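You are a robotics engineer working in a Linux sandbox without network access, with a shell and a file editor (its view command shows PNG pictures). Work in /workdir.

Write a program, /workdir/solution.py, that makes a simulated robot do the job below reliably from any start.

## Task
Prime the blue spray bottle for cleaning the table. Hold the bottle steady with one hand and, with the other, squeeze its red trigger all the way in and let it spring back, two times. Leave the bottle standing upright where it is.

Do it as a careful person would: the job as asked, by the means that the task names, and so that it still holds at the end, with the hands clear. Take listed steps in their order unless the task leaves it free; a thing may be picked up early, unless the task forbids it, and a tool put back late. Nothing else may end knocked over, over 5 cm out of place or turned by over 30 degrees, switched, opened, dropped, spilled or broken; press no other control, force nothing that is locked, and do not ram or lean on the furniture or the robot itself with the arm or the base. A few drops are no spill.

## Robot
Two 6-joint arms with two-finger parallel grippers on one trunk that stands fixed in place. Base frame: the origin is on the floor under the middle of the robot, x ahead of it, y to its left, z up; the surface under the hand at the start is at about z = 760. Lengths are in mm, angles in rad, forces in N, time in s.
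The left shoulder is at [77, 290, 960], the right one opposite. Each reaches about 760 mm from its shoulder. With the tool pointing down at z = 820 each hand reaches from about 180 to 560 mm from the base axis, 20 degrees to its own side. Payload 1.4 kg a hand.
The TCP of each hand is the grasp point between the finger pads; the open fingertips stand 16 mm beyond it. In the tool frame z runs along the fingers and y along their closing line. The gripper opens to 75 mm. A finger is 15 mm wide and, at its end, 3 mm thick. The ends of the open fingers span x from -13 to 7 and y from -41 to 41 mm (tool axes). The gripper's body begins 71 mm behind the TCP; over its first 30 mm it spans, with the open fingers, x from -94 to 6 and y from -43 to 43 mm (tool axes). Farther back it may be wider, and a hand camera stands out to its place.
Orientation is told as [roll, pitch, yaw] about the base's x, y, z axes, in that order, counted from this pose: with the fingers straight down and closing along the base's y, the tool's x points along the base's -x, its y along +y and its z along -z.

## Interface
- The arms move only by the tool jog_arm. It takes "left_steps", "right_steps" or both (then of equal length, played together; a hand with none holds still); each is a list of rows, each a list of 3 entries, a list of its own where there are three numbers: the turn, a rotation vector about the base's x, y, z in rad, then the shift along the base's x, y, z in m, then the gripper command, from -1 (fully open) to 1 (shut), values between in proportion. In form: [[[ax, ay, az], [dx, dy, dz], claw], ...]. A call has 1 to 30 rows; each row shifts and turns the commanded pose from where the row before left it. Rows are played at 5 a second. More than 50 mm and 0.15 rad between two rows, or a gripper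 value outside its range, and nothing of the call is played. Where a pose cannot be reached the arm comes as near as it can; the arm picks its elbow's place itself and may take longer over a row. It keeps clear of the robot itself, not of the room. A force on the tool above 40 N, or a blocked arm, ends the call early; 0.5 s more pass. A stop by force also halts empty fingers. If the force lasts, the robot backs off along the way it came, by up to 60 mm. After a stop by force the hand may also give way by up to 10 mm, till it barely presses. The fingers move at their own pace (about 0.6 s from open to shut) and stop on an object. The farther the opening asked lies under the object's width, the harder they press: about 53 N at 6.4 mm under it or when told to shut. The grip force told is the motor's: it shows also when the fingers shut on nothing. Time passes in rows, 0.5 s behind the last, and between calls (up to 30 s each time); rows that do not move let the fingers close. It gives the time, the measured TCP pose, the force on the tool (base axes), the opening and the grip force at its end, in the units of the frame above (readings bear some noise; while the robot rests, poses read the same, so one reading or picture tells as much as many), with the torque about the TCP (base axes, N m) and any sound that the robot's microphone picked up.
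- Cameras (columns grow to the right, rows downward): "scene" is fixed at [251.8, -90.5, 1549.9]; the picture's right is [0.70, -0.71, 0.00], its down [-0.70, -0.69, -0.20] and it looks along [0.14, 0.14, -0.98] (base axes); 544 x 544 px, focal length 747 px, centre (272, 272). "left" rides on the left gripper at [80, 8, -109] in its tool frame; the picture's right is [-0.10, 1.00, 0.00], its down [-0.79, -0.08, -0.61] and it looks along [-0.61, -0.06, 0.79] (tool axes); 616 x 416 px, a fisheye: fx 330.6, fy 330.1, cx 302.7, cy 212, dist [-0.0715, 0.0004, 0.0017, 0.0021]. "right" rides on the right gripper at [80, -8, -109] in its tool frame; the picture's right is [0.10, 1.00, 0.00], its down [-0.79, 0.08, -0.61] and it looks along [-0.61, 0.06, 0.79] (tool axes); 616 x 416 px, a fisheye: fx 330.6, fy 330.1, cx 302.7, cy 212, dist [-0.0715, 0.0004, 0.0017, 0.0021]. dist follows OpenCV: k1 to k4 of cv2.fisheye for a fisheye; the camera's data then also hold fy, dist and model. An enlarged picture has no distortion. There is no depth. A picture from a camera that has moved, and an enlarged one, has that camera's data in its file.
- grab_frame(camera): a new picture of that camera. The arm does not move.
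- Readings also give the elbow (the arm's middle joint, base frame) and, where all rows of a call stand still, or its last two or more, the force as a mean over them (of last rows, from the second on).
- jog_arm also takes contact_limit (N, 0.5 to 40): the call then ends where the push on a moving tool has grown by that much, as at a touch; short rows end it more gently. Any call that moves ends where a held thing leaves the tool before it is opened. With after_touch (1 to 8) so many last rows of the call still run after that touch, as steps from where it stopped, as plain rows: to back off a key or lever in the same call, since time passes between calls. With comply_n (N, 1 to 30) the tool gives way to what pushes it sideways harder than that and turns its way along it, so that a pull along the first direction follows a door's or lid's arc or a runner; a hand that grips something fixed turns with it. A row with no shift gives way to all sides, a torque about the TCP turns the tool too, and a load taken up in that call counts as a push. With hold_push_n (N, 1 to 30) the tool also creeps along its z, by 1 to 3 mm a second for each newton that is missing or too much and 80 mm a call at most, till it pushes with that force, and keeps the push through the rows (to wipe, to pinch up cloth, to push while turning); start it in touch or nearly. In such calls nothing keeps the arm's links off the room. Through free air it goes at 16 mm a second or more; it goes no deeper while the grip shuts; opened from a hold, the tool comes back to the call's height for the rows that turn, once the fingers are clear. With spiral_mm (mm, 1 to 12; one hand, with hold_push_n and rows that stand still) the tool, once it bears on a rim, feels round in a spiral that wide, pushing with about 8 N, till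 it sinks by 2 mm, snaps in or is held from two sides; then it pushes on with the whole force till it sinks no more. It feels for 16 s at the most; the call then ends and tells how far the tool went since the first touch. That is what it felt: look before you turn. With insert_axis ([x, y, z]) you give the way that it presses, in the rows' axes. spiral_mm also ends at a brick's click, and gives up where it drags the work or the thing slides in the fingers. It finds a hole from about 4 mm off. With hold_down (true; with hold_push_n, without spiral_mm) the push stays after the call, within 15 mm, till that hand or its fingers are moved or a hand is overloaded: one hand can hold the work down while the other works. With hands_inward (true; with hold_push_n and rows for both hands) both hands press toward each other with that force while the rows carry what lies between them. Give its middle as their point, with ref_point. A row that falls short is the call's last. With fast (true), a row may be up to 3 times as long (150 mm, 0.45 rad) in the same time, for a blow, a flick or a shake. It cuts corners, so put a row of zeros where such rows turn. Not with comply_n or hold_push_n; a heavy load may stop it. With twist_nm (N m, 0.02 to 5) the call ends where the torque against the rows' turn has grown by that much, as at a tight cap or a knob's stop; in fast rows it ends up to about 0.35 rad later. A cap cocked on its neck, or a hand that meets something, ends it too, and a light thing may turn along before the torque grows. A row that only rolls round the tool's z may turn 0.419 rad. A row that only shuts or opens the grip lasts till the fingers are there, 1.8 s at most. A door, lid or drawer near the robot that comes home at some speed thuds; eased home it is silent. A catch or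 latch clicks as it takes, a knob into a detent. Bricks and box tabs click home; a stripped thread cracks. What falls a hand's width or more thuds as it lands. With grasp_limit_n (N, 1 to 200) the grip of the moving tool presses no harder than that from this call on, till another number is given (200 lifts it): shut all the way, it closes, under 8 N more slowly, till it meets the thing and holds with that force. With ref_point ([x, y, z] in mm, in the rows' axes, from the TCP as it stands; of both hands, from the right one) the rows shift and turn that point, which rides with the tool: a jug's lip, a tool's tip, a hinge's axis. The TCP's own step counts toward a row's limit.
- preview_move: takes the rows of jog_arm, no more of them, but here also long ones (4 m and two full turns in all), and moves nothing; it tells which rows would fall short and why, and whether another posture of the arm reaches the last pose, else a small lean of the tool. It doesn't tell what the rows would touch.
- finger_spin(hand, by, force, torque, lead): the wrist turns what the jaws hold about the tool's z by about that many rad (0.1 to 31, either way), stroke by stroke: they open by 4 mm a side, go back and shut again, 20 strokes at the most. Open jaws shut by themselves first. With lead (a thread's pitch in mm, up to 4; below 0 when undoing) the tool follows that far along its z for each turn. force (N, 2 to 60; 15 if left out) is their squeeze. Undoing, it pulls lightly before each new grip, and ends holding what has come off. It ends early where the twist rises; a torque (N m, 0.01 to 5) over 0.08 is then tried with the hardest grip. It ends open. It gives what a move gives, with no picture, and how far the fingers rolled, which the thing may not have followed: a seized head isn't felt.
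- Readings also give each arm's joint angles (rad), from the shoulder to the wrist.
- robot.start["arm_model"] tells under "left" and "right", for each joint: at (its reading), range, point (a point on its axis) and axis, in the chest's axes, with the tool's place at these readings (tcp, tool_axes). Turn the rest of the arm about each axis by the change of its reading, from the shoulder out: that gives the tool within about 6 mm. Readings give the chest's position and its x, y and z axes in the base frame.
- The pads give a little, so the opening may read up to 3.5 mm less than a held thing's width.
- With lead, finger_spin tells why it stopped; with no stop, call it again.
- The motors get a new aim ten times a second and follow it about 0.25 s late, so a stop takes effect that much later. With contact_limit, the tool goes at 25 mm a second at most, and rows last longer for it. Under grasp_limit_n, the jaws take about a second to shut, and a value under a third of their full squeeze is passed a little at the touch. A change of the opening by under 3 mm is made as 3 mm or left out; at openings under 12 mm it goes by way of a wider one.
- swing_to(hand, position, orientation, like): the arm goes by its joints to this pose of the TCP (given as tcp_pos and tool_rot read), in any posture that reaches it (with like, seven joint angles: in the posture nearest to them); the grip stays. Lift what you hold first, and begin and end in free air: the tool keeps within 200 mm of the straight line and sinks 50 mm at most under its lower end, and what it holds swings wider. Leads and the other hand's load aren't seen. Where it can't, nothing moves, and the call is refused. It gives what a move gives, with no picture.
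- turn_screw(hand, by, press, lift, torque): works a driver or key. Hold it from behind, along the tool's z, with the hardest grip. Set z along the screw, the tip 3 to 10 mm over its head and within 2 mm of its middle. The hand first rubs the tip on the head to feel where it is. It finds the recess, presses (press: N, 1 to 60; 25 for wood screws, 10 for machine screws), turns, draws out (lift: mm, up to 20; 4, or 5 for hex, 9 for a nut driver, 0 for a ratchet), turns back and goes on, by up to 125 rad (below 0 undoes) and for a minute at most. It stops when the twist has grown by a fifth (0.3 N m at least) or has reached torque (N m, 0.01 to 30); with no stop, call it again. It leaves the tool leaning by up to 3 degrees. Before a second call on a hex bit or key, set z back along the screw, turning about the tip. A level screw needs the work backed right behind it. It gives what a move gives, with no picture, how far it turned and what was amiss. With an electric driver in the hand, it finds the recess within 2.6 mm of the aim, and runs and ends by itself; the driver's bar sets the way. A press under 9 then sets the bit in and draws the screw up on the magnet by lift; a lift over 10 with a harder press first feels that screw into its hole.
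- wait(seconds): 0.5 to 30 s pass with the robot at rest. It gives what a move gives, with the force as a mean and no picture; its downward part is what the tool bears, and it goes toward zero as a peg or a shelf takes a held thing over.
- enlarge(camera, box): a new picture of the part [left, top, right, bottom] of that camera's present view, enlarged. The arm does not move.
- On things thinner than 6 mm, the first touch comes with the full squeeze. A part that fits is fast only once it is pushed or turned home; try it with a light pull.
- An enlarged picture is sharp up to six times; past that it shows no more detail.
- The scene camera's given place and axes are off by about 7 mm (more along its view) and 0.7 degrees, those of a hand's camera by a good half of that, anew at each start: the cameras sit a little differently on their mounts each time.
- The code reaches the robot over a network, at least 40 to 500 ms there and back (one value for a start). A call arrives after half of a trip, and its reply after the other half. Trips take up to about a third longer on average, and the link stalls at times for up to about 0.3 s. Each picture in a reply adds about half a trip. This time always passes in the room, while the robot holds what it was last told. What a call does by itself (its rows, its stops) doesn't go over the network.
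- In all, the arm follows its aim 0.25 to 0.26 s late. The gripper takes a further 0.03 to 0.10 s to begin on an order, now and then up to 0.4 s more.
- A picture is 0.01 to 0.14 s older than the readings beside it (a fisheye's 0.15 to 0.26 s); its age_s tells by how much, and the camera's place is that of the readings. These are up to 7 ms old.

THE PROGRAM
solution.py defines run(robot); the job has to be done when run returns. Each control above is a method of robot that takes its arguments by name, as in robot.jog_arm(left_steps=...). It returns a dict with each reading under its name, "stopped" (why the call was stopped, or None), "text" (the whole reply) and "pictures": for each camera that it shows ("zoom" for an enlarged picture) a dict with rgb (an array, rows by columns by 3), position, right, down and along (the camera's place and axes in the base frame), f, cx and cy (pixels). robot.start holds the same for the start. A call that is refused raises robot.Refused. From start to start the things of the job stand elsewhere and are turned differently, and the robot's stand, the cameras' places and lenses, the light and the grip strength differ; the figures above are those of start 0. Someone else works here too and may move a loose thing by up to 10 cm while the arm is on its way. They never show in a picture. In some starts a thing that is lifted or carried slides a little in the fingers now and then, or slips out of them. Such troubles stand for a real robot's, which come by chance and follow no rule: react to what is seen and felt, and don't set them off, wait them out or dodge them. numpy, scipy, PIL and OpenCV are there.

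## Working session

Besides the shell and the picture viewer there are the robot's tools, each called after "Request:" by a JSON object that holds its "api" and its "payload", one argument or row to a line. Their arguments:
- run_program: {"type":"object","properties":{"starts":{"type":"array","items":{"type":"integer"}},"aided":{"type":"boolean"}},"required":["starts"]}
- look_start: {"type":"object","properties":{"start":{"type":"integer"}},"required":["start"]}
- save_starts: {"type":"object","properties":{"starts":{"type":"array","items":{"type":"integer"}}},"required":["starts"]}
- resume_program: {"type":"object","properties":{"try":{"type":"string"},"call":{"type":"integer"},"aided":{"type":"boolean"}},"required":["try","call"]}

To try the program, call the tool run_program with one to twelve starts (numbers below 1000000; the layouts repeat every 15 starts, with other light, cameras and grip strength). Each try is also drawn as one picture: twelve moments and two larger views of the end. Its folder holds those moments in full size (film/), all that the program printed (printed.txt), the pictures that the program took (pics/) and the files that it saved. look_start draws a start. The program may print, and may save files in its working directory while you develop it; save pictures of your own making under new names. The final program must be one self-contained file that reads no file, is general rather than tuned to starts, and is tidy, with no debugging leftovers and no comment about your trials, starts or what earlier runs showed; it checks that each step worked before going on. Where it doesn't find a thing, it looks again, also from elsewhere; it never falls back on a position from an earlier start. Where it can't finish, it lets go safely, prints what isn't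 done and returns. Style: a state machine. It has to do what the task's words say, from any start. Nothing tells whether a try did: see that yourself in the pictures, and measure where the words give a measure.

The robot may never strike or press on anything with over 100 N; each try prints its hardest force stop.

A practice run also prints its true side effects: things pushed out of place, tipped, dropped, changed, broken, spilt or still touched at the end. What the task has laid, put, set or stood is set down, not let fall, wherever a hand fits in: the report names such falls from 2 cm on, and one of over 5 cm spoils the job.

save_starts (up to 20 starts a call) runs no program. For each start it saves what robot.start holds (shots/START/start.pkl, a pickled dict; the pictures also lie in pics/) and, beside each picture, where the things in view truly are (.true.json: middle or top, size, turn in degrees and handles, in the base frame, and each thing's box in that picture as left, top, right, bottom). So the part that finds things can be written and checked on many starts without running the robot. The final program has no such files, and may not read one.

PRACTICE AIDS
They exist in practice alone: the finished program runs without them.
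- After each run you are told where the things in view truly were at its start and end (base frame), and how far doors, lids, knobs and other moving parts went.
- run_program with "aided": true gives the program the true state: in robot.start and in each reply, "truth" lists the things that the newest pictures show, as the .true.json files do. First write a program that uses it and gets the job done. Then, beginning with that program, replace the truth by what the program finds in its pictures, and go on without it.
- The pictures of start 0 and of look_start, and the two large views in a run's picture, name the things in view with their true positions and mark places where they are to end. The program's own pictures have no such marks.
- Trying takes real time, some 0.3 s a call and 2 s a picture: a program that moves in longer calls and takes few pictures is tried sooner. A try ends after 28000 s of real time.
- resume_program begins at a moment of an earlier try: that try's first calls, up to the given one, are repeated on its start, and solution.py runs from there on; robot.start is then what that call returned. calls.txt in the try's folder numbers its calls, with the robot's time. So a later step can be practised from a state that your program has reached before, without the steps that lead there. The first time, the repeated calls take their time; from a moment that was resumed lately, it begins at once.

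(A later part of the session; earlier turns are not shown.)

```bash
cd /workdir; cut -c1-200 runs/011_start31/trace.txt | sed -n '/^APPROACH/,$p' | grep -v "left at\|right at"; echo ======; cut -c1-250 runs/011_start44/trace.txt | sed -n '1,/^GRIP/p' | grep -v "preview"
```

```text
APPROACH t=10.6 [np.int64(95), np.int64(160)] None [array([0., 0., 0.]), array([0., 0., 0.])]
   #9 see left d=[ 12.5  -9.5 -21.2] rot=[-1.2  0.3 -3.8] ang=0.0 m=0.97 n=167/78 
   #12 see left d=[-0.   1.8 -0.2] rot=[-0.2 -0.2  0.7] ang=0.0 m=0.95 n=155/56 
   #14 see left d=[ 1.  -0.2  0.5] rot=[ 0.1  0.  -0.1] ang=0.0 m=0.93 n=138/41 
GRIP t=19.8 [np.int64(95), np.int64(160)] None [array([ 1.3, -0.1,  3.1]), array([0., 0., 0.])]
   #17 see scene d=[ 0.8  0.2 -0.2] rot=[ 0.1 -0.1 -0.5] ang=0.0 m=0.93 n=149/47 bottle=[500.0, 198.0, 848.0]/90.0/0 rigger=[500.0, 158.0, 951.0]/-0.0
AIM t=22.0 [np.int64(95), np.int64(160)] None [array([ 1.3, -0.1,  3.1]), array([0., 0., 0.])]
   #18 see right d=[ 13.3  -5.1 -19.2] rot=[-0.5  0.3  0.5] ang=0.0 m=0.87 n=145/53 
   #20 see right d=[-2.2  1.9  0. ] rot=[ 0.3 -0.1  0.2] ang=0.0 m=0.75 n=146/31 
   #23 see right d=[1.6 7.6 3. ] rot=[-0.5  2.2  0.4] ang=0.0 m=0.75 n=87/27 
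   #25 see right d=[-0.4 -1.1 -0.6] rot=[0.  0.2 0.1] ang=0.0 m=0.71 n=83/24 
PRESS t=35.3 [np.int64(95), np.int64(160)] 4 [array([ 1.3, -0.1,  3.1]), array([ 0.8, -2.7, -1.6])]
   #28 TIP [ 56.4   1.4 171.9] HOLD [ 0.4  1.3 -0.8  0.1 -0.   0.3] F [-5.  -6.5  2.2] [-2.2  1.7  4. ] 58.6
   #29 TIP [ 50.5   0.4 169.7] HOLD [ 0.4  0.6 -0.6  0.1 -0.  -0.2] F [-3.  -7.1  2.4] [-0.8  3.6  2.1] 58.6
   #30 TIP [ 45.1  -0.3 168.2] HOLD [ 0.4 -0.4 -0.5  0.2 -0.1 -0.4] F [-5.1 -9.7  2.9] [0.3 6.2 1.3] 58.6
   #31 TIP [ 40.4  -1.4 167.5] HOLD [ 0.2 -1.2 -0.2  0.2 -0.1 -0.6] F [ -4.6 -11.    2.9] [0.4 6.9 0.6] 58.9
   #32 TIP [ 35.2  -1.5 167.9] HOLD [ 0.1 -1.7 -0.4  0.1 -0.1 -0.6] F [ -6.  -15.5   2.3] [-0.6  9.3  3.4] 58.9
   #33 see scene d=[ 4.1  5.3 -4.8] rot=[ 0.3 -0.8  2.2] ang=22.9 m=0.85 n=136/20 bottle=[502.0, 202.0, 848.0]/90.0/0 rigger=[502.0, 173.0, 950.0]/22.0
   #34 TIP [ 34.4  -2.2 168.1] HOLD [ 0.  -2.1 -0.3  0.2 -0.1 -0.8] F [ -3.6 -15.8   1.2] [ 1.1 10.5  1.5] 59.1
   #35 see scene d=[ 3.9  5.5 -4.5] rot=[ 0.3 -0.9  2.3] ang=23.0 m=0.89 n=136/21 bottle=[502.0, 203.0, 848.0]/90.0/0 rigger=[502.0, 173.0, 950.0]/22.0
RELEASE t=46.0 [np.int64(95), np.int64(160)] 4 [array([ 1.3, -0.1,  3.1]), array([ 0.8, -2.7, -1.6])]
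   #36 TIP [ 57.1   1.1 164.6] HOLD [ 1.2  5.9 -0.3  0.3 -0.2  1.2] F [ 4.9  3.5 -1.7] [-0.   1.2  0.2] 58.6
   #38 see scene d=[ 2.   0.5 -3.3] rot=[0.1 0.2 0. ] ang=-0.3 m=0.96 n=150/47 bottle=[501.0, 198.0, 848.0]/90.0/0 rigger=[501.0, 158.0, 951.0]/-0.0
AIM t=51.0 [np.int64(95), np.int64(160)] 4 [array([ 1.3, -0.1,  3.1]), array([ 0.8, -2.7, -1.6])]
   #39 see right d=[ 2.7 -0.4  1.8] rot=[-0.1  0.7 -0.2] ang=0.0 m=0.71 n=80/19 
PRESS t=56.7 [np.int64(95), np.int64(160)] 4 [array([ 1.3, -0.1,  3.1]), array([ 0.9, -3.4, -1.4])]
   #43 TIP [ 55.9  -0.  173.8] HOLD [ 0.2  0.7 -0.8  0.1  0.1  0.3] F [-6.7 -7.2  3. ] [0.4 0.3 3.5] 58.6
   #44 TIP [ 49.5  -0.5 171.3] HOLD [ 0.1 -0.5 -0.7  0.2  0.2 -0.4] F [-4.7 -8.2  3.2] [-0.   2.1  1.6] 58.6
   #45 TIP [ 44.8  -1.2 170.2] HOLD [ 0.1 -0.9 -0.6  0.2  0.2 -0.5] F [-5.3 -9.1  3.6] [0.3 3.7 0.7] 58.6
   #46 TIP [ 39.3  -2.1 170. ] HOLD [ 0.2 -1.5 -0.3  0.1  0.1 -0.4] F [ -5.  -11.8   2.8] [0.  5.6 1.6] 58.9
   #47 TIP [ 34.4  -2.1 170.6] HOLD [ 0.3 -1.  -0.1 -0.2  0.1 -0.3] F [ -5.7 -15.    2.8] [0.2 7.8 2.7] 58.9
   #48 see scene d=[ 4.4  6.  -5.7] rot=[-0.1 -1.   3. ] ang=22.4 m=0.87 n=138/20 bottle=[502.0, 202.0, 848.0]/91.0/1 rigger=[502.0, 173.0, 950.0]/21.2
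   #49 TIP [ 33.3  -2.6 170.7] HOLD [ 0.3 -1.5  0.  -0.3  0.1 -0.5] F [ -3.1 -13.8   3.4] [-1.  10.7  3.3] 59.1
   #50 see scene d=[ 4.3  6.1 -5. ] rot=[-0.1 -0.3  1.8] ang=22.5 m=0.88 n=138/23 bottle=[502.0, 202.0, 848.0]/91.0/1 rigger=[503.0, 174.0, 950.0]/22.0
RELEASE t=67.6 [np.int64(95), np.int64(160)] 4 [array([ 1.3, -0.1,  3.1]), array([ 0.9, -3.4, -1.4])]
   #51 TIP [ 55.4   2.4 170.3] HOLD [0.6 4.5 0.3 0.3 0.1 1.1] F [ 4.1  3.5 -1.8] [ 1.2  1.4 -1.7] 58.6
   #53 see scene d=[ 2.1 -0.3 -3.3] rot=[ 0.2  0.2 -0.2] ang=-0.3 m=0.93 n=150/47 bottle=[501.0, 197.0, 848.0]/90.0/0 rigger=[501.0, 157.0, 951.0]/-0.0
WITHDRAW t=72.5 [np.int64(95), np.int64(160)] 4 [array([ 1.3, -0.1,  3.1]), array([ 0.9, -3.4, -1.4])]
RISE t=87.6 [np.int64(95), np.int64(160)] 4 [array([ 1.3, -0.1,  3.1]), array([ 0.9, -3.4, -1.4])]
VERIFY t=92.6 [np.int64(95), np.int64(160)] 4 [array([0., 0., 0.]), array([0., 0., 0.])]
   #60 see scene d=[-0.6 -3.   1. ] rot=[-0.1 -0.  -0.1] ang=0.0 m=0.94 n=149/47 bottle=[501.0, 195.0, 848.0]/89.0/0 rigger=[500.0, 155.0, 951.0]/-0.0
======
CALIBRATE t=0 [] None [array([0., 0., 0.]), array([0., 0., 0.])]
LOCATE t=0 [] None [array([0., 0., 0.]), array([0., 0., 0.])]
   #2 see scene d=[ 6.6 -1.2 -3.9] rot=[-0.3  0.1 -5.1] ang=0.0 m=0.70 n=136/41 bottle=[363.0, 50.0, 848.0]/90.0/0 rigger=[363.0, 10.0, 951.0]/-0.0
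STAGE t=0 [] None [array([0., 0., 0.]), array([0., 0., 0.])]
   #17 t=9.9 left at [252.2 141.4 995.8] err [-1.2 -1.2  0.8] [0.  0.5 0.1] F [ 2.1 -1.1  2.5] gap 75.2
   #17 t=9.9 right at [ 316.6  -69.8 1006.1] err [ 1.1  0.2 -0.1] [-0.2  0.2 -0.3] F [2.5 2.7 2. ] gap 75.2
   #18 see scene d=[-4.1  1.6  8. ] rot=[ 0.4 -0.1 -0.4] ang=0.0 m=0.75 n=136/41 bottle=[363.0, 50.0, 848.0]/90.0/0 rigger=[363.0, 10.0, 951.0]/-0.0
   #19 t=13.2 left at [263.7 100.5 911.3] err [1.1 0.8 0.2] [ 0.1 -0.8 -0.3] F [1.  1.3 2. ] gap 75.2
   #19 t=13.2 right at [355.2 -87.3 935.7] err [2.  1.4 3.9] [ 0.3 -0.7  0.2] F [-0.1  1.2  2.4] gap 75.2
   #20 see scene d=[-3.2  1.4  6.4] rot=[ 0.7 -0.1 -0.1] ang=0.0 m=0.95 n=134/41 bottle=[363.0, 50.0, 848.0]/90.0/0 rigger=[363.0, 10.0, 951.0]/-0.0
APPROACH t=13.2 [np.int64(65), np.int64(160)] None [array([0., 0., 0.]), array([0., 0., 0.])]
   #21 see left d=[10.1 -6.4 11. ] rot=[-0.1 -1.4 -0. ] ang=0.0 m=0.86 n=167/73 
    jog_arm [('stopped', None), ('left hand out of reach, approached as far as the arm can', "row 1 (row 1: the arm would meet the robot's body; short by 10.0 mm and 0.035 rad)")]
   #22 t=15.1 left at [263.7 100.6 911.2] err [-50.3  26.5  14.8] [ 5.4 11.5 -0.4] F [ 2.4 -0.4  0.5] gap 75.2
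TROUBLE State.APPROACH a pose was out of reach
WITHDRAW t=15.1 [np.int64(65), np.int64(160)] None [array([0.1, 1.4, 0. ]), array([0., 0., 0.])]
   #23 t=16.4 left at [263.7 100.6 911.2] err [ 0.   0.1 -0.1] [ 0.  -0.  -0.1] F [ 1.8 -0.2  0.3] gap 75.2
LOCATE t=16.4 [np.int64(65), np.int64(160)] None [array([0.1, 1.4, 0. ]), array([0., 0., 0.])]
   #24 see scene d=[-3.2  1.4  6.4] rot=[ 0.7 -0.1 -0.1] ang=0.0 m=0.95 n=134/41 bottle=[363.0, 50.0, 848.0]/90.0/0 rigger=[363.0, 10.0, 951.0]/-0.0
STAGE t=16.4 [np.int64(65), np.int64(160)] None [array([0.1, 1.4, 0. ]), array([0., 0., 0.])]
   #37 t=21.2 left at [265.  110.1 912.9] err [-1.5  0.3 -2.1] [-0.  -0.2  0.1] F [-0.5 -1.4 -3.8] gap 75.2
   #37 t=21.2 right at [350.9 -87.2 933.1] err [-1.3  0.2 -2.9] [-0.   0.6  0.3] F [0.9 0.  1.6] gap 75.2
   #38 see scene d=[ 0.2 -0.1 -0.5] rot=[ 0.3 -0.1  0.3] ang=0.0 m=0.97 n=135/41 bottle=[363.0, 50.0, 848.0]/90.0/0 rigger=[363.0, 10.0, 951.0]/-0.0
   #39 t=23.0 left at [270.4 116.6 919.7] err [ 1.6 -0.8  1.6] [-0.3  0.2  0.1] F [ 0.2 -1.9 -2.3] gap 75.2
   #39 t=23.0 right at [349.9 -87.4 934.2] err [ 0.1 -0.1 -2.2] [0.1 0.3 0.3] F [ 2.2  0.5 -1.3] gap 75.2
   #40 see scene d=[ 0.2 -0.1 -0.5] rot=[ 0.2 -0.1  0.3] ang=0.0 m=0.96 n=135/41 bottle=[363.0, 50.0, 848.0]/90.0/0 rigger=[363.0, 10.0, 951.0]/-0.0
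APPROACH t=23.0 [np.int64(55), np.int64(160)] None [array([0., 0., 0.]), array([0., 0., 0.])]
   #41 see left d=[15.7 -8.   3.8] rot=[-1.  -1.   0.9] ang=0.0 m=0.77 n=154/64 
   #42 t=26.4 left at [320.3  81.8 896.5] err [-0.1  0.1  0.7] [ 0.   0.1 -0.2] F [-0.5 -1.3  2.7] gap 75.2
   #43 see left d=[-2.7  0.8  1.1] rot=[ 0.5  0.3 -0. ] ang=0.0 m=0.87 n=155/73 
   #44 t=28.5 left at [336.6  69.8 885.6] err [-1.3  1.2 -2.7] [0.6 0.3 0.4] F [-1.6  1.6  3.3] gap 75.2
   #45 t=29.7 left at [338.1  68.3 889. ] err [ 0.2 -0.3  0.7] [-0.3 -0.3 -0.2] F [-1.7 -0.1  0.8] gap 75.2
   #46 see left d=[-1.4  0.7  0.2] rot=[-0.3 -0.2  0.5] ang=0.0 m=0.88 n=138/64 
   #47 t=31.8 left at [362.4  51.9 888.1] err [1.3 0.3 2.9] [-0.6 -0.6 -0.1] F [-2.5  1.2  3.1] gap 75.2
   #48 t=33.0 left at [360.4  52.3 881.7] err [-0.7  0.7 -3.5] [ 0.6  0.6 -0.2] F [ 0.1  0.8 -3.7] gap 75.2
   #49 t=34.3 left at [360.3  51.5 884.1] err [-0.8 -0.1 -1.1] [0.3 0.2 0.4] F [ 0.8 -0.  -2. ] gap 75.2
GRIP t=34.3 [np.int64(55), np.int64(160)] None [array([ 0.7,  0.9, -1.4]), array([0., 0., 0.])]
```

View /workdir/runs/011_start31/film.png

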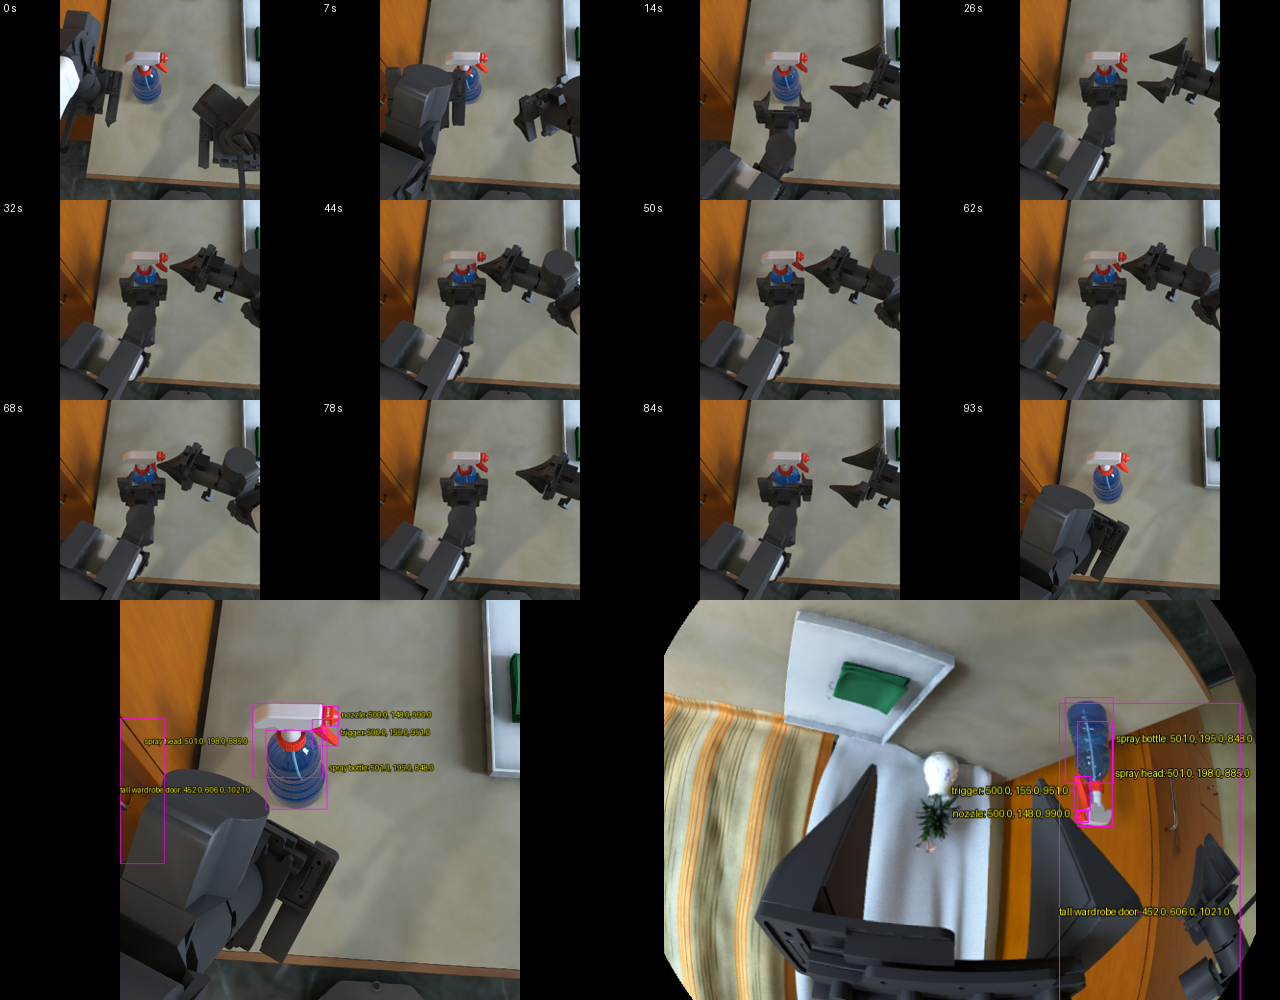

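```bash
cd /workdir; ls; ls dev; wc -l dev/*.py; cat dev/mk.sh; cat dev/p1.py
```

```text
dev
m0.png
m1.png
pics
runs
shots
solution.py
start0
ba.py
base.py
clr.py
dbg.py
exp1.py
exp2.py
exp3.py
fing.py
geom.py
kin.py
lag.py
left_D.npy
mk.sh
mont.py
opt.py
p1.py
p2.py
p3.py
p4.py
plan.py
r2.py
r3.py
reach.py
rect.py
redt.py
right_D.npy
shape.json
slack.py
stiff.py
t1.py
tab.py
tab2.py
vis.py
   32 dev/ba.py
   46 dev/base.py
   16 dev/clr.py
   57 dev/dbg.py
   21 dev/exp1.py
   23 dev/exp2.py
   27 dev/exp3.py
   50 dev/fing.py
   37 dev/geom.py
   32 dev/kin.py
   20 dev/lag.py
    8 dev/mont.py
   28 dev/opt.py
  392 dev/p1.py
  109 dev/p2.py
  184 dev/p3.py
  305 dev/p4.py
   12 dev/plan.py
    8 dev/r2.py
    9 dev/r3.py
   24 dev/reach.py
   23 dev/rect.py
   12 dev/redt.py
   18 dev/slack.py
   20 dev/stiff.py
   15 dev/t1.py
   34 dev/tab.py
   12 dev/tab2.py
   86 dev/vis.py
 1660 total
#!/bin/sh
cd /workdir/dev; cat p1.py p2.py p3.py p4.py "$@" > ../solution.py; python3 -m pyflakes ../solution.py 2>/dev/null; python3 -c "import ast;ast.parse(open('../solution.py').read())"
"""Prime a trigger spray bottle: one hand holds it, the other works the trigger twice.

The scene camera finds the bottle. Each hand then steers by its own camera, fitting the
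outline of the red parts (collar, trigger, nozzle), because the arms' readings alone are
too coarse. Lengths are in mm; angles are in rad unless a name says degrees.
"""
from enum import Enum
from itertools import islice, permutations, product

import cv2
import numpy as np
from scipy.ndimage import map_coordinates
from scipy.optimize import least_squares
from scipy.spatial import ConvexHull
from scipy.spatial.transform import Rotation

HANDS = ("left", "right")
TABLE_Z = 760.0
UP = np.array([0.0, 0.0, 1.0])
OPEN, SHUT = -1.0, 1.0
FULL_GAP = 75.0
FINGERS_DOWN = np.diag([-1.0, 1.0, -1.0])


# ---------------------------------------------------------------- geometry

def turn(rotvec):
    return Rotation.from_rotvec(rotvec).as_matrix()


def rotvec_of(matrix):
    return Rotation.from_matrix(matrix).as_rotvec()


def level_direction(degrees):
    return np.array([np.cos(np.radians(degrees)), np.sin(np.radians(degrees)), 0.0])


def tool_axes(heading_degrees, dip_degrees):
    """Axes of a tool that points along a heading, dips below level and closes level."""
    angles = [dip_degrees - 90, heading_degrees]
    return Rotation.from_euler("yz", angles, degrees=True).as_matrix() @ FINGERS_DOWN


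class Pose:
    """A place and three axes (the matrix's columns)."""

    def __init__(self, place, axes):
        self.place, self.axes = np.asarray(place, float), np.asarray(axes, float)

    def __matmul__(self, inner):
        return Pose(self.outward(inner.place), self.axes @ inner.axes)

    def inverse(self):
        return Pose(-self.place @ self.axes, self.axes.T)

    def outward(self, points):
        return np.asarray(points) @ self.axes.T + self.place

    def inward(self, points):
        return (np.asarray(points) - self.place) @ self.axes

    def shifted(self, shift):
        return Pose(self.place + shift, self.axes)

    def toward(self, other, share):
        return Pose(self.place + share * (other.place - self.place),
                    turn(share * rotvec_of(other.axes @ self.axes.T)) @ self.axes)


# ---------------------------------------------------------------- the bottle's shape
# Bottle frame: origin in the middle of the foot, x toward the nozzle, z up.

COLLAR = np.array([0.0, 0.0, 171.0])
HEAD_MIDDLE = np.array([15.0, 0.0, 195.0])
TRIGGER_PIVOT = np.array([32.0, 0.0, 217.0])
TRIGGER_TRAVEL = np.radians(22)
BOTTLE_HEIGHT = 241.0
BOTTLE_RADIUS = 57.0


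def slab(outline, half_width):
    return np.array([(x, y, z) for x, z in outline for y in (-half_width, half_width)], float)


def lathe(profile, sides):
    angles = np.arange(sides) * 2 * np.pi / sides
    grow = 1 + (1 / np.cos(np.pi / sides) - 1) * 2 / 3
    return np.array([(grow * r * np.cos(a), grow * r * np.sin(a), z)
                     for r, z in profile for a in angles])


def nozzle_part(section):
    return np.array([(x, y, 230 + z) for x, y, z in section])


class Part:
    """A convex piece of the bottle."""

    def __init__(self, corners, red=False, on_trigger=False):
        self.corners, self.red, self.on_trigger = corners, red or on_trigger, on_trigger
        self.planes = np.unique(ConvexHull(corners).equations.round(6), axis=0)

    def distance_along(self, eye, rays):
        """How far each ray goes till it enters the part; infinite where it misses."""
        slope = rays @ self.planes[:, :3].T
        slope[np.abs(slope) < 1e-9] = 1e-9
        reach = -(self.planes[:, :3] @ eye + self.planes[:, 3]) / slope
        enter = np.where(slope < 0, reach, -np.inf).max(axis=1)
        leave = np.where(slope > 0, reach, np.inf).min(axis=1)
        return np.where(enter < leave, enter, np.inf)

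    def rim(self, eye, spacing):
        """Points along the part's outline as seen from the eye, with outward normals."""
        sight = self.corners - eye
        ahead = sight.mean(axis=0) / np.linalg.norm(sight.mean(axis=0))
        across = np.cross(ahead, np.eye(3)[np.abs(ahead).argmin()])
        flat = np.c_[sight @ across, sight @ np.cross(ahead, across)] / (sight @ ahead)[:, None]
        ring = ConvexHull(flat).vertices
        points, normals = [], []
        for a, b in zip(sight[ring], sight[np.roll(ring, -1)]):
            normal = np.cross(b, a)
            count = int(np.linalg.norm(normal) / np.linalg.norm(a) / spacing + 0.7)
            for share in (np.arange(count) + 0.5) / max(count, 1):
                points.append(eye + a + share * (b - a))
                normals.append(normal / np.linalg.norm(normal))
        return np.array(points), np.array(normals)


PARTS = [
    Part(lathe([(17.9, 162.1), (17.9, 179)], 20), red=True),
    Part(nozzle_part([(x, sy * y, sz * z) for x in (38.7, 50.2) for y, z in ((8.4, 6.9), (6.9, 8.4))
                      for sy in (-1, 1) for sz in (-1, 1)]), red=True),
    Part(nozzle_part(lathe([(7.6, 50.2), (5.2, 55.6)], 8)[:, ::-1]), red=True),
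    Part(slab([(34.9, 218), (41, 195.1), (28.8, 196.2), (25.1, 218)], 5.8), on_trigger=True),
    Part(slab([(41, 195.1), (49.3, 177), (39.1, 179), (28.8, 196.2)], 5.8), on_trigger=True),
    Part(slab([(49.3, 177), (56.8, 163.6), (53, 162.7), (39.1, 179)], 5.8), on_trigger=True),
    Part(lathe([(12, 179), (12, 206)], 12)),
    Part(slab([(-20, 216), (38.5, 220), (38.5, 241), (-18, 241)], 11)),
    Part(slab([(-42.5, 207), (-33, 207), (-20, 216), (-18, 241), (-41, 220)], 11)),
    Part(slab([(-11, 202), (19, 202), (38, 217), (38, 220), (-18, 216)], 9)),
    Part(lathe([(14.5, 150), (14.5, 163)], 12)),
    Part(lathe([(14.5, 155), (27, 141), (33, 131), (35.5, 118), (35.5, 90)], 12)),
]
BODY_SPOTS = lathe([(25, z) for z in (25, 55, 85, 115)], 6)


def trigger_swing(angle):
    """The motion of the trigger, in the bottle frame, when it is pressed by this angle."""
    axes = turn([0.0, angle, 0.0])
    return Pose(TRIGGER_PIVOT - axes @ TRIGGER_PIVOT, axes)


def meets_red(eye, points, angle):
    """Whether the sight line to each point (bottle frame) meets a red part first."""
    swing, rays = trigger_swing(angle), points - eye
    reach = np.array([part.distance_along(swing.inward(eye), rays @ swing.axes) if part.on_trigger
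                      else part.distance_along(eye, rays) for part in PARTS])
    red = np.array([part.red for part in PARTS])
    return red[reach.argmin(axis=0)] & np.isfinite(reach.min(axis=0))


def red_outline(eye, angle, spacing=1.5):
    """The visible border of the red parts: points, normals and which lie on the trigger."""
    points, normals, on_trigger = [], [], []
    for part in (part for part in PARTS if part.red):
        frame = trigger_swing(angle if part.on_trigger else 0.0)
        rim, outward = part.rim(frame.inward(eye), spacing)
        points.append(frame.outward(rim))
        normals.append(outward @ frame.axes.T)
        on_trigger += [part.on_trigger] * len(rim)
    points, normals = np.vstack(points), np.vstack(normals)
    inside, near, far = (meets_red(eye, points + step * normals, angle) for step in (-0.5, 0.3, 1.2))
    keep = inside & ~near & ~far
    return points[keep], normals[keep], np.array(on_trigger)[keep]


# ---------------------------------------------------------------- the hand's shape (tool frame)

FINGERTIP = np.array([1.0, 0.0, 15.0])
FINGER_THICKNESS = ([-46, -30, -12, 0, 16], [21.4, 14.7, 7.0, 5.1, 1.9])     # z, then y
FINGER_RIDGE = ([-30, -20, -10, 0, 8, 16], [-35, -31, -24, -18, -11, -4])    # z, then x
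HAND_BALLS = np.array(                                                       # x, y, z, radius
    [(x, y, z, r) for y in (-45, 45)
     for x, z, r in ((-3, 5, 14), (-15, -25, 24), (-15, -60, 26), (-50, -55, 26), (-80, -65, 24))]
    + [(-20, 0, -85, 35), (-70, 0, -85, 35), (-44, 0, -135, 40), (-44, 0, -185, 45),
       (35, 0, -115, 15), (85, 0, -117, 24)], float)


def finger_edges(gap):
    """Curves along which the hand's own camera sees the fingers' border."""
    curves = []
    for side in (-1, 1):
        z = np.linspace(-44, 13, 30)
        curves.append(np.c_[np.full(30, 6.0), side * (gap / 2 + np.interp(z, *FINGER_THICKNESS)), z])
        z = np.linspace(-30, 14, 22)
        curves.append(np.c_[np.interp(z, *FINGER_RIDGE), np.full(22, side * gap / 2), z])
        curves.append(np.c_[np.full(6, 6.0), side * (gap / 2 + np.linspace(0.5, 2, 6)), np.full(6, 13.9)])
    return curves


def finger_pieces(gap):
    """Convex pieces that cover the fingers."""
    def section(z, side):
        thickness, ridge = np.interp(z, *FINGER_THICKNESS), np.interp(z, *FINGER_RIDGE)
        return [(6, side * gap / 2, z), (6, side * (gap / 2 + thickness), z), (ridge, side * gap / 2, z)]
    return [np.array(section(a, side) + section(b, side))
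            for side in (-1, 1) for a, b in ((14, -12), (-12, -46))]


# ---------------------------------------------------------------- pictures

def sample(image, pixels):
    """The image's values at these pixels; the edge's value beyond it."""
    return map_coordinates(image, [pixels[..., 1] - 0.5, pixels[..., 0] - 0.5], order=1, mode="nearest")


class Picture:
    """A picture and the camera that took it."""

    def __init__(self, data):
        self.data, self.rgb = data, np.asarray(data["rgb"])
        axes = np.column_stack([data["right"], data["down"], data["along"]])
        self.camera = Pose(data["position"], Rotation.from_matrix(axes).as_matrix())
        self.size = np.array(self.rgb.shape[1::-1])
        self.hidden = np.zeros(self.rgb.shape[:2], np.uint8)

    def project(self, points):
        seen = self.camera.inward(points)
        if self.data.get("model") == "fisheye":
            radius = np.maximum(np.linalg.norm(seen[..., :2], axis=-1, keepdims=True), 1e-9)
            angle = np.arctan2(radius, seen[..., 2:])
            bent = angle * np.polyval([*self.data["dist"][::-1], 1.0], angle ** 2)
            flat = seen[..., :2] * bent / radius
        else:
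            flat = seen[..., :2] / np.maximum(seen[..., 2:], 1.0)
        focal = [self.data["f"], self.data.get("fy", self.data["f"])]
        return flat * focal + [self.data["cx"], self.data["cy"]]

    def pixels_per_mm(self, point):
        return self.data["f"] / max(self.camera.inward(point)[2], 1.0)

    def hide(self, pieces, margin):
        """Marks what these convex pieces cover as telling nothing."""
        for corners in pieces:
            ring = cv2.convexHull(self.project(corners).clip(-1e4, 1e4).astype(np.int32))
            cv2.fillConvexPoly(self.hidden, ring, 1)
            width = 2 * margin * self.pixels_per_mm(corners.mean(axis=0))
            cv2.polylines(self.hidden, [ring], True, 1, int(np.clip(width, 1, 60)))

    def shows(self, pixels):
        within = ((pixels > 2) & (pixels < self.size - 2)).all(axis=-1)
        return within & (sample(self.hidden, pixels) == 0)

    def channels(self):
        return cv2.split(cv2.GaussianBlur(self.rgb.astype(np.float32), (0, 0), 1.0))

    def red(self):
        r, g, b = self.channels()
        mask = ((r - g - np.abs(g - b)) / (r + 20) > 0.32).astype(np.uint8)
        mask = cv2.morphologyEx(mask, cv2.MORPH_CLOSE, np.ones((5, 5), np.uint8))
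        return cv2.morphologyEx(mask, cv2.MORPH_OPEN, np.ones((3, 3), np.uint8))

    def blue(self):
        r, g, b = self.channels()
        return (((b - r) / (b + 20) > 0.3) & (b > g)).astype(np.uint8)


def grid(*axes):
    return np.stack(np.meshgrid(*axes, indexing="ij"), axis=-1).reshape(-1, len(axes))


def find_mount_shift(picture, tool, gap):
    """How far a hand's camera sits from its stated place (tool axes), told by the fingers."""
    curves = [tool.outward(curve) for curve in finger_edges(gap)]
    tangents = np.vstack([np.gradient(picture.project(curve), axis=0) for curve in curves])
    normals = tangents[:, ::-1] * [1, -1] / np.linalg.norm(tangents, axis=1, keepdims=True)
    tones = [np.log(channel + 15) for channel in picture.channels()]
    shift, contrast = np.zeros(3), 0.0
    for reach, count, width in ((12, 17, 3.0), (2, 9, 1.5), (0.5, 5, 1.5)):
        shifts = shift + grid(*[np.linspace(-reach, reach, count)] * 3)
        pixels = picture.project(np.vstack(curves) - (shifts @ tool.axes.T)[:, None])
        steps = [sample(tone, pixels + width * normals) - sample(tone, pixels - width * normals)
                 for tone in tones]
        scores = np.tanh(np.linalg.norm(steps, axis=0) / 0.9).mean(axis=1)
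        shift, contrast = shifts[scores.argmax()], scores.max()
    return shift, contrast


def search_table(picture):
    """The rough pose of a blue bottle with a red trigger standing on the table, or None."""
    def share(mask, points):
        pixels = picture.project(points)
        return sample(mask, pixels) * picture.shows(pixels)

    blue = picture.blue().astype(np.float32)
    red = cv2.GaussianBlur(picture.red().astype(np.float32), (0, 0), 2.0)
    feet = grid(np.arange(180, 860, 4.0), np.arange(-500, 500, 4.0), [TABLE_Z])
    ring = lathe([(15, COLLAR[2])], 10)
    body = share(blue, feet[:, None] + BODY_SPOTS).mean(axis=1)
    collar = share(red, feet[:, None] + ring).mean(axis=1)
    likely = np.argsort(-(body + 0.2) * collar)[:60]
    spots = np.array([(53, 0, 166), (48, 0, 172), (44, 0, 178), (39, 0, 186), (35, 0, 195),
                      (42, 0, 230), (47, 0, 230), (52, 0, 230)], float)
    turns = turn(np.radians(np.arange(0, 360, 5))[:, None] * UP)
    front = share(red, feet[likely, None, None] + spots @ turns.transpose(0, 2, 1)).mean(axis=2)
    scores = front + (collar + body)[likely, None]
    i, j = np.unravel_index(scores.argmax(), scores.shape)
    if body[likely[i]] < 0.2 or collar[likely[i]] < 0.15 or front[i, j] < 0.25:
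        return None
    return Pose(feet[likely[i]], turns[j])


class Sighting:
    """The bottle's pose and its trigger's angle, fitted to one enlarged picture."""

    def __init__(self, picture, guess, search, lean_doubt, pressed):
        self.picture, self.guess, self.bottle, self.angle = picture, guess, guess, 0.0
        self.lean_doubt, self.pressed = lean_doubt, pressed
        self.red = picture.red()
        self.scale = picture.pixels_per_mm(guess.outward(COLLAR))
        inside = cv2.distanceTransform(self.red, cv2.DIST_L2, 5)
        outside = cv2.distanceTransform(1 - self.red, cv2.DIST_L2, 5)
        depth = np.where(self.red > 0, 0.5 - inside, outside - 0.5).clip(-1e3, 1e3)
        self.border = cv2.GaussianBlur(depth / self.scale, (0, 0), 1.0)
        self._slide(search)
        for softness in (3.0, 1.5, 0.7, 0.4):
            if pressed:
                self._scan_trigger(softness)
            self._refine(softness)
        points, normals, on_trigger = self._outline(self.angle)
        hits = self._hits(points, normals, 0.7) > 0.5
        self.length = len(hits)
        self.trigger_length = int(hits[on_trigger].sum())
        self.match = hits.mean() if len(hits) else 0.0

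    def _outline(self, angle):
        outline = red_outline(self.bottle.inward(self.picture.camera.place), angle)
        shown = self.picture.shows(self.picture.project(self.bottle.outward(outline[0])))
        return [values[shown] for values in outline]

    def _misfit(self, points, bottle=None):
        return sample(self.border, self.picture.project((bottle or self.bottle).outward(points)))

    def _hits(self, points, normals, softness):
        """From 0 to 1 for each point: how well it lies on a red border that faces its way."""
        facing = self._misfit(points + 0.5 * normals) - self._misfit(points - 0.5 * normals)
        return (facing > 0.6) / (1 + (self._misfit(points) / softness) ** 2)

    def _slide(self, search):
        """Shifts the bottle across the view to where its red parts cover the most red."""
        camera = self.picture.camera
        eye = self.bottle.inward(camera.place)
        across = (camera.axes.T @ self.bottle.axes)[:2]
        spots = HEAD_MIDDLE + grid(*[np.arange(-70, 70, 2.5)] * 2) @ across
        angle = TRIGGER_TRAVEL / 2 if self.pressed else 0.0
        spots = self.bottle.outward(spots[meets_red(eye, spots, angle)])
        shifts = grid(*[np.arange(-search, search + 1, 2.0)] * 2) @ camera.axes.T[:2]
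        pixels = self.picture.project(spots + shifts[:, None])
        cover = np.where(self.picture.shows(pixels), sample(self.red.astype(np.float32), pixels), 0.5)
        scores = cover.sum(axis=1) - 0.05 * np.linalg.norm(shifts, axis=1)
        self.bottle = self.bottle.shifted(shifts[scores.argmax()])

    def _scan_trigger(self, softness):
        def score(angle):
            points, normals, on_trigger = self._outline(angle)
            return self._hits(points[on_trigger], normals[on_trigger], softness).sum()
        self.angle = max(np.linspace(0, TRIGGER_TRAVEL, 9), key=score)

    def _refine(self, softness):
        points, _, on_trigger = self._outline(self.angle)
        start, pivot = self.bottle, self.bottle.outward(COLLAR)

        def moved(change):
            axes = turn(change[3:6]) @ start.axes
            return Pose(pivot + change[:3] - axes @ COLLAR, axes)

        def residuals(change):
            bottle = moved(change)
            swung = trigger_swing(change[6]).outward(points)
            misfit = self._misfit(np.where(on_trigger[:, None] & self.pressed, swung, points), bottle)
            return np.r_[0.8 * np.sign(misfit) * np.sqrt(np.log1p((misfit / softness) ** 2)),
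                         (bottle.outward(COLLAR) - self.guess.outward(COLLAR)) / 20,
                         rotvec_of(bottle.axes @ self.guess.axes.T) / self.lean_doubt, change[6] / 0.2]

        change = least_squares(residuals, np.zeros(7), x_scale=[1] * 3 + [0.02] * 4, max_nfev=20).x
        self.bottle, self.angle = moved(change), self.angle + change[6]

    @property
    def sound(self):
        return self.length >= 40 and self.match >= 0.55
```

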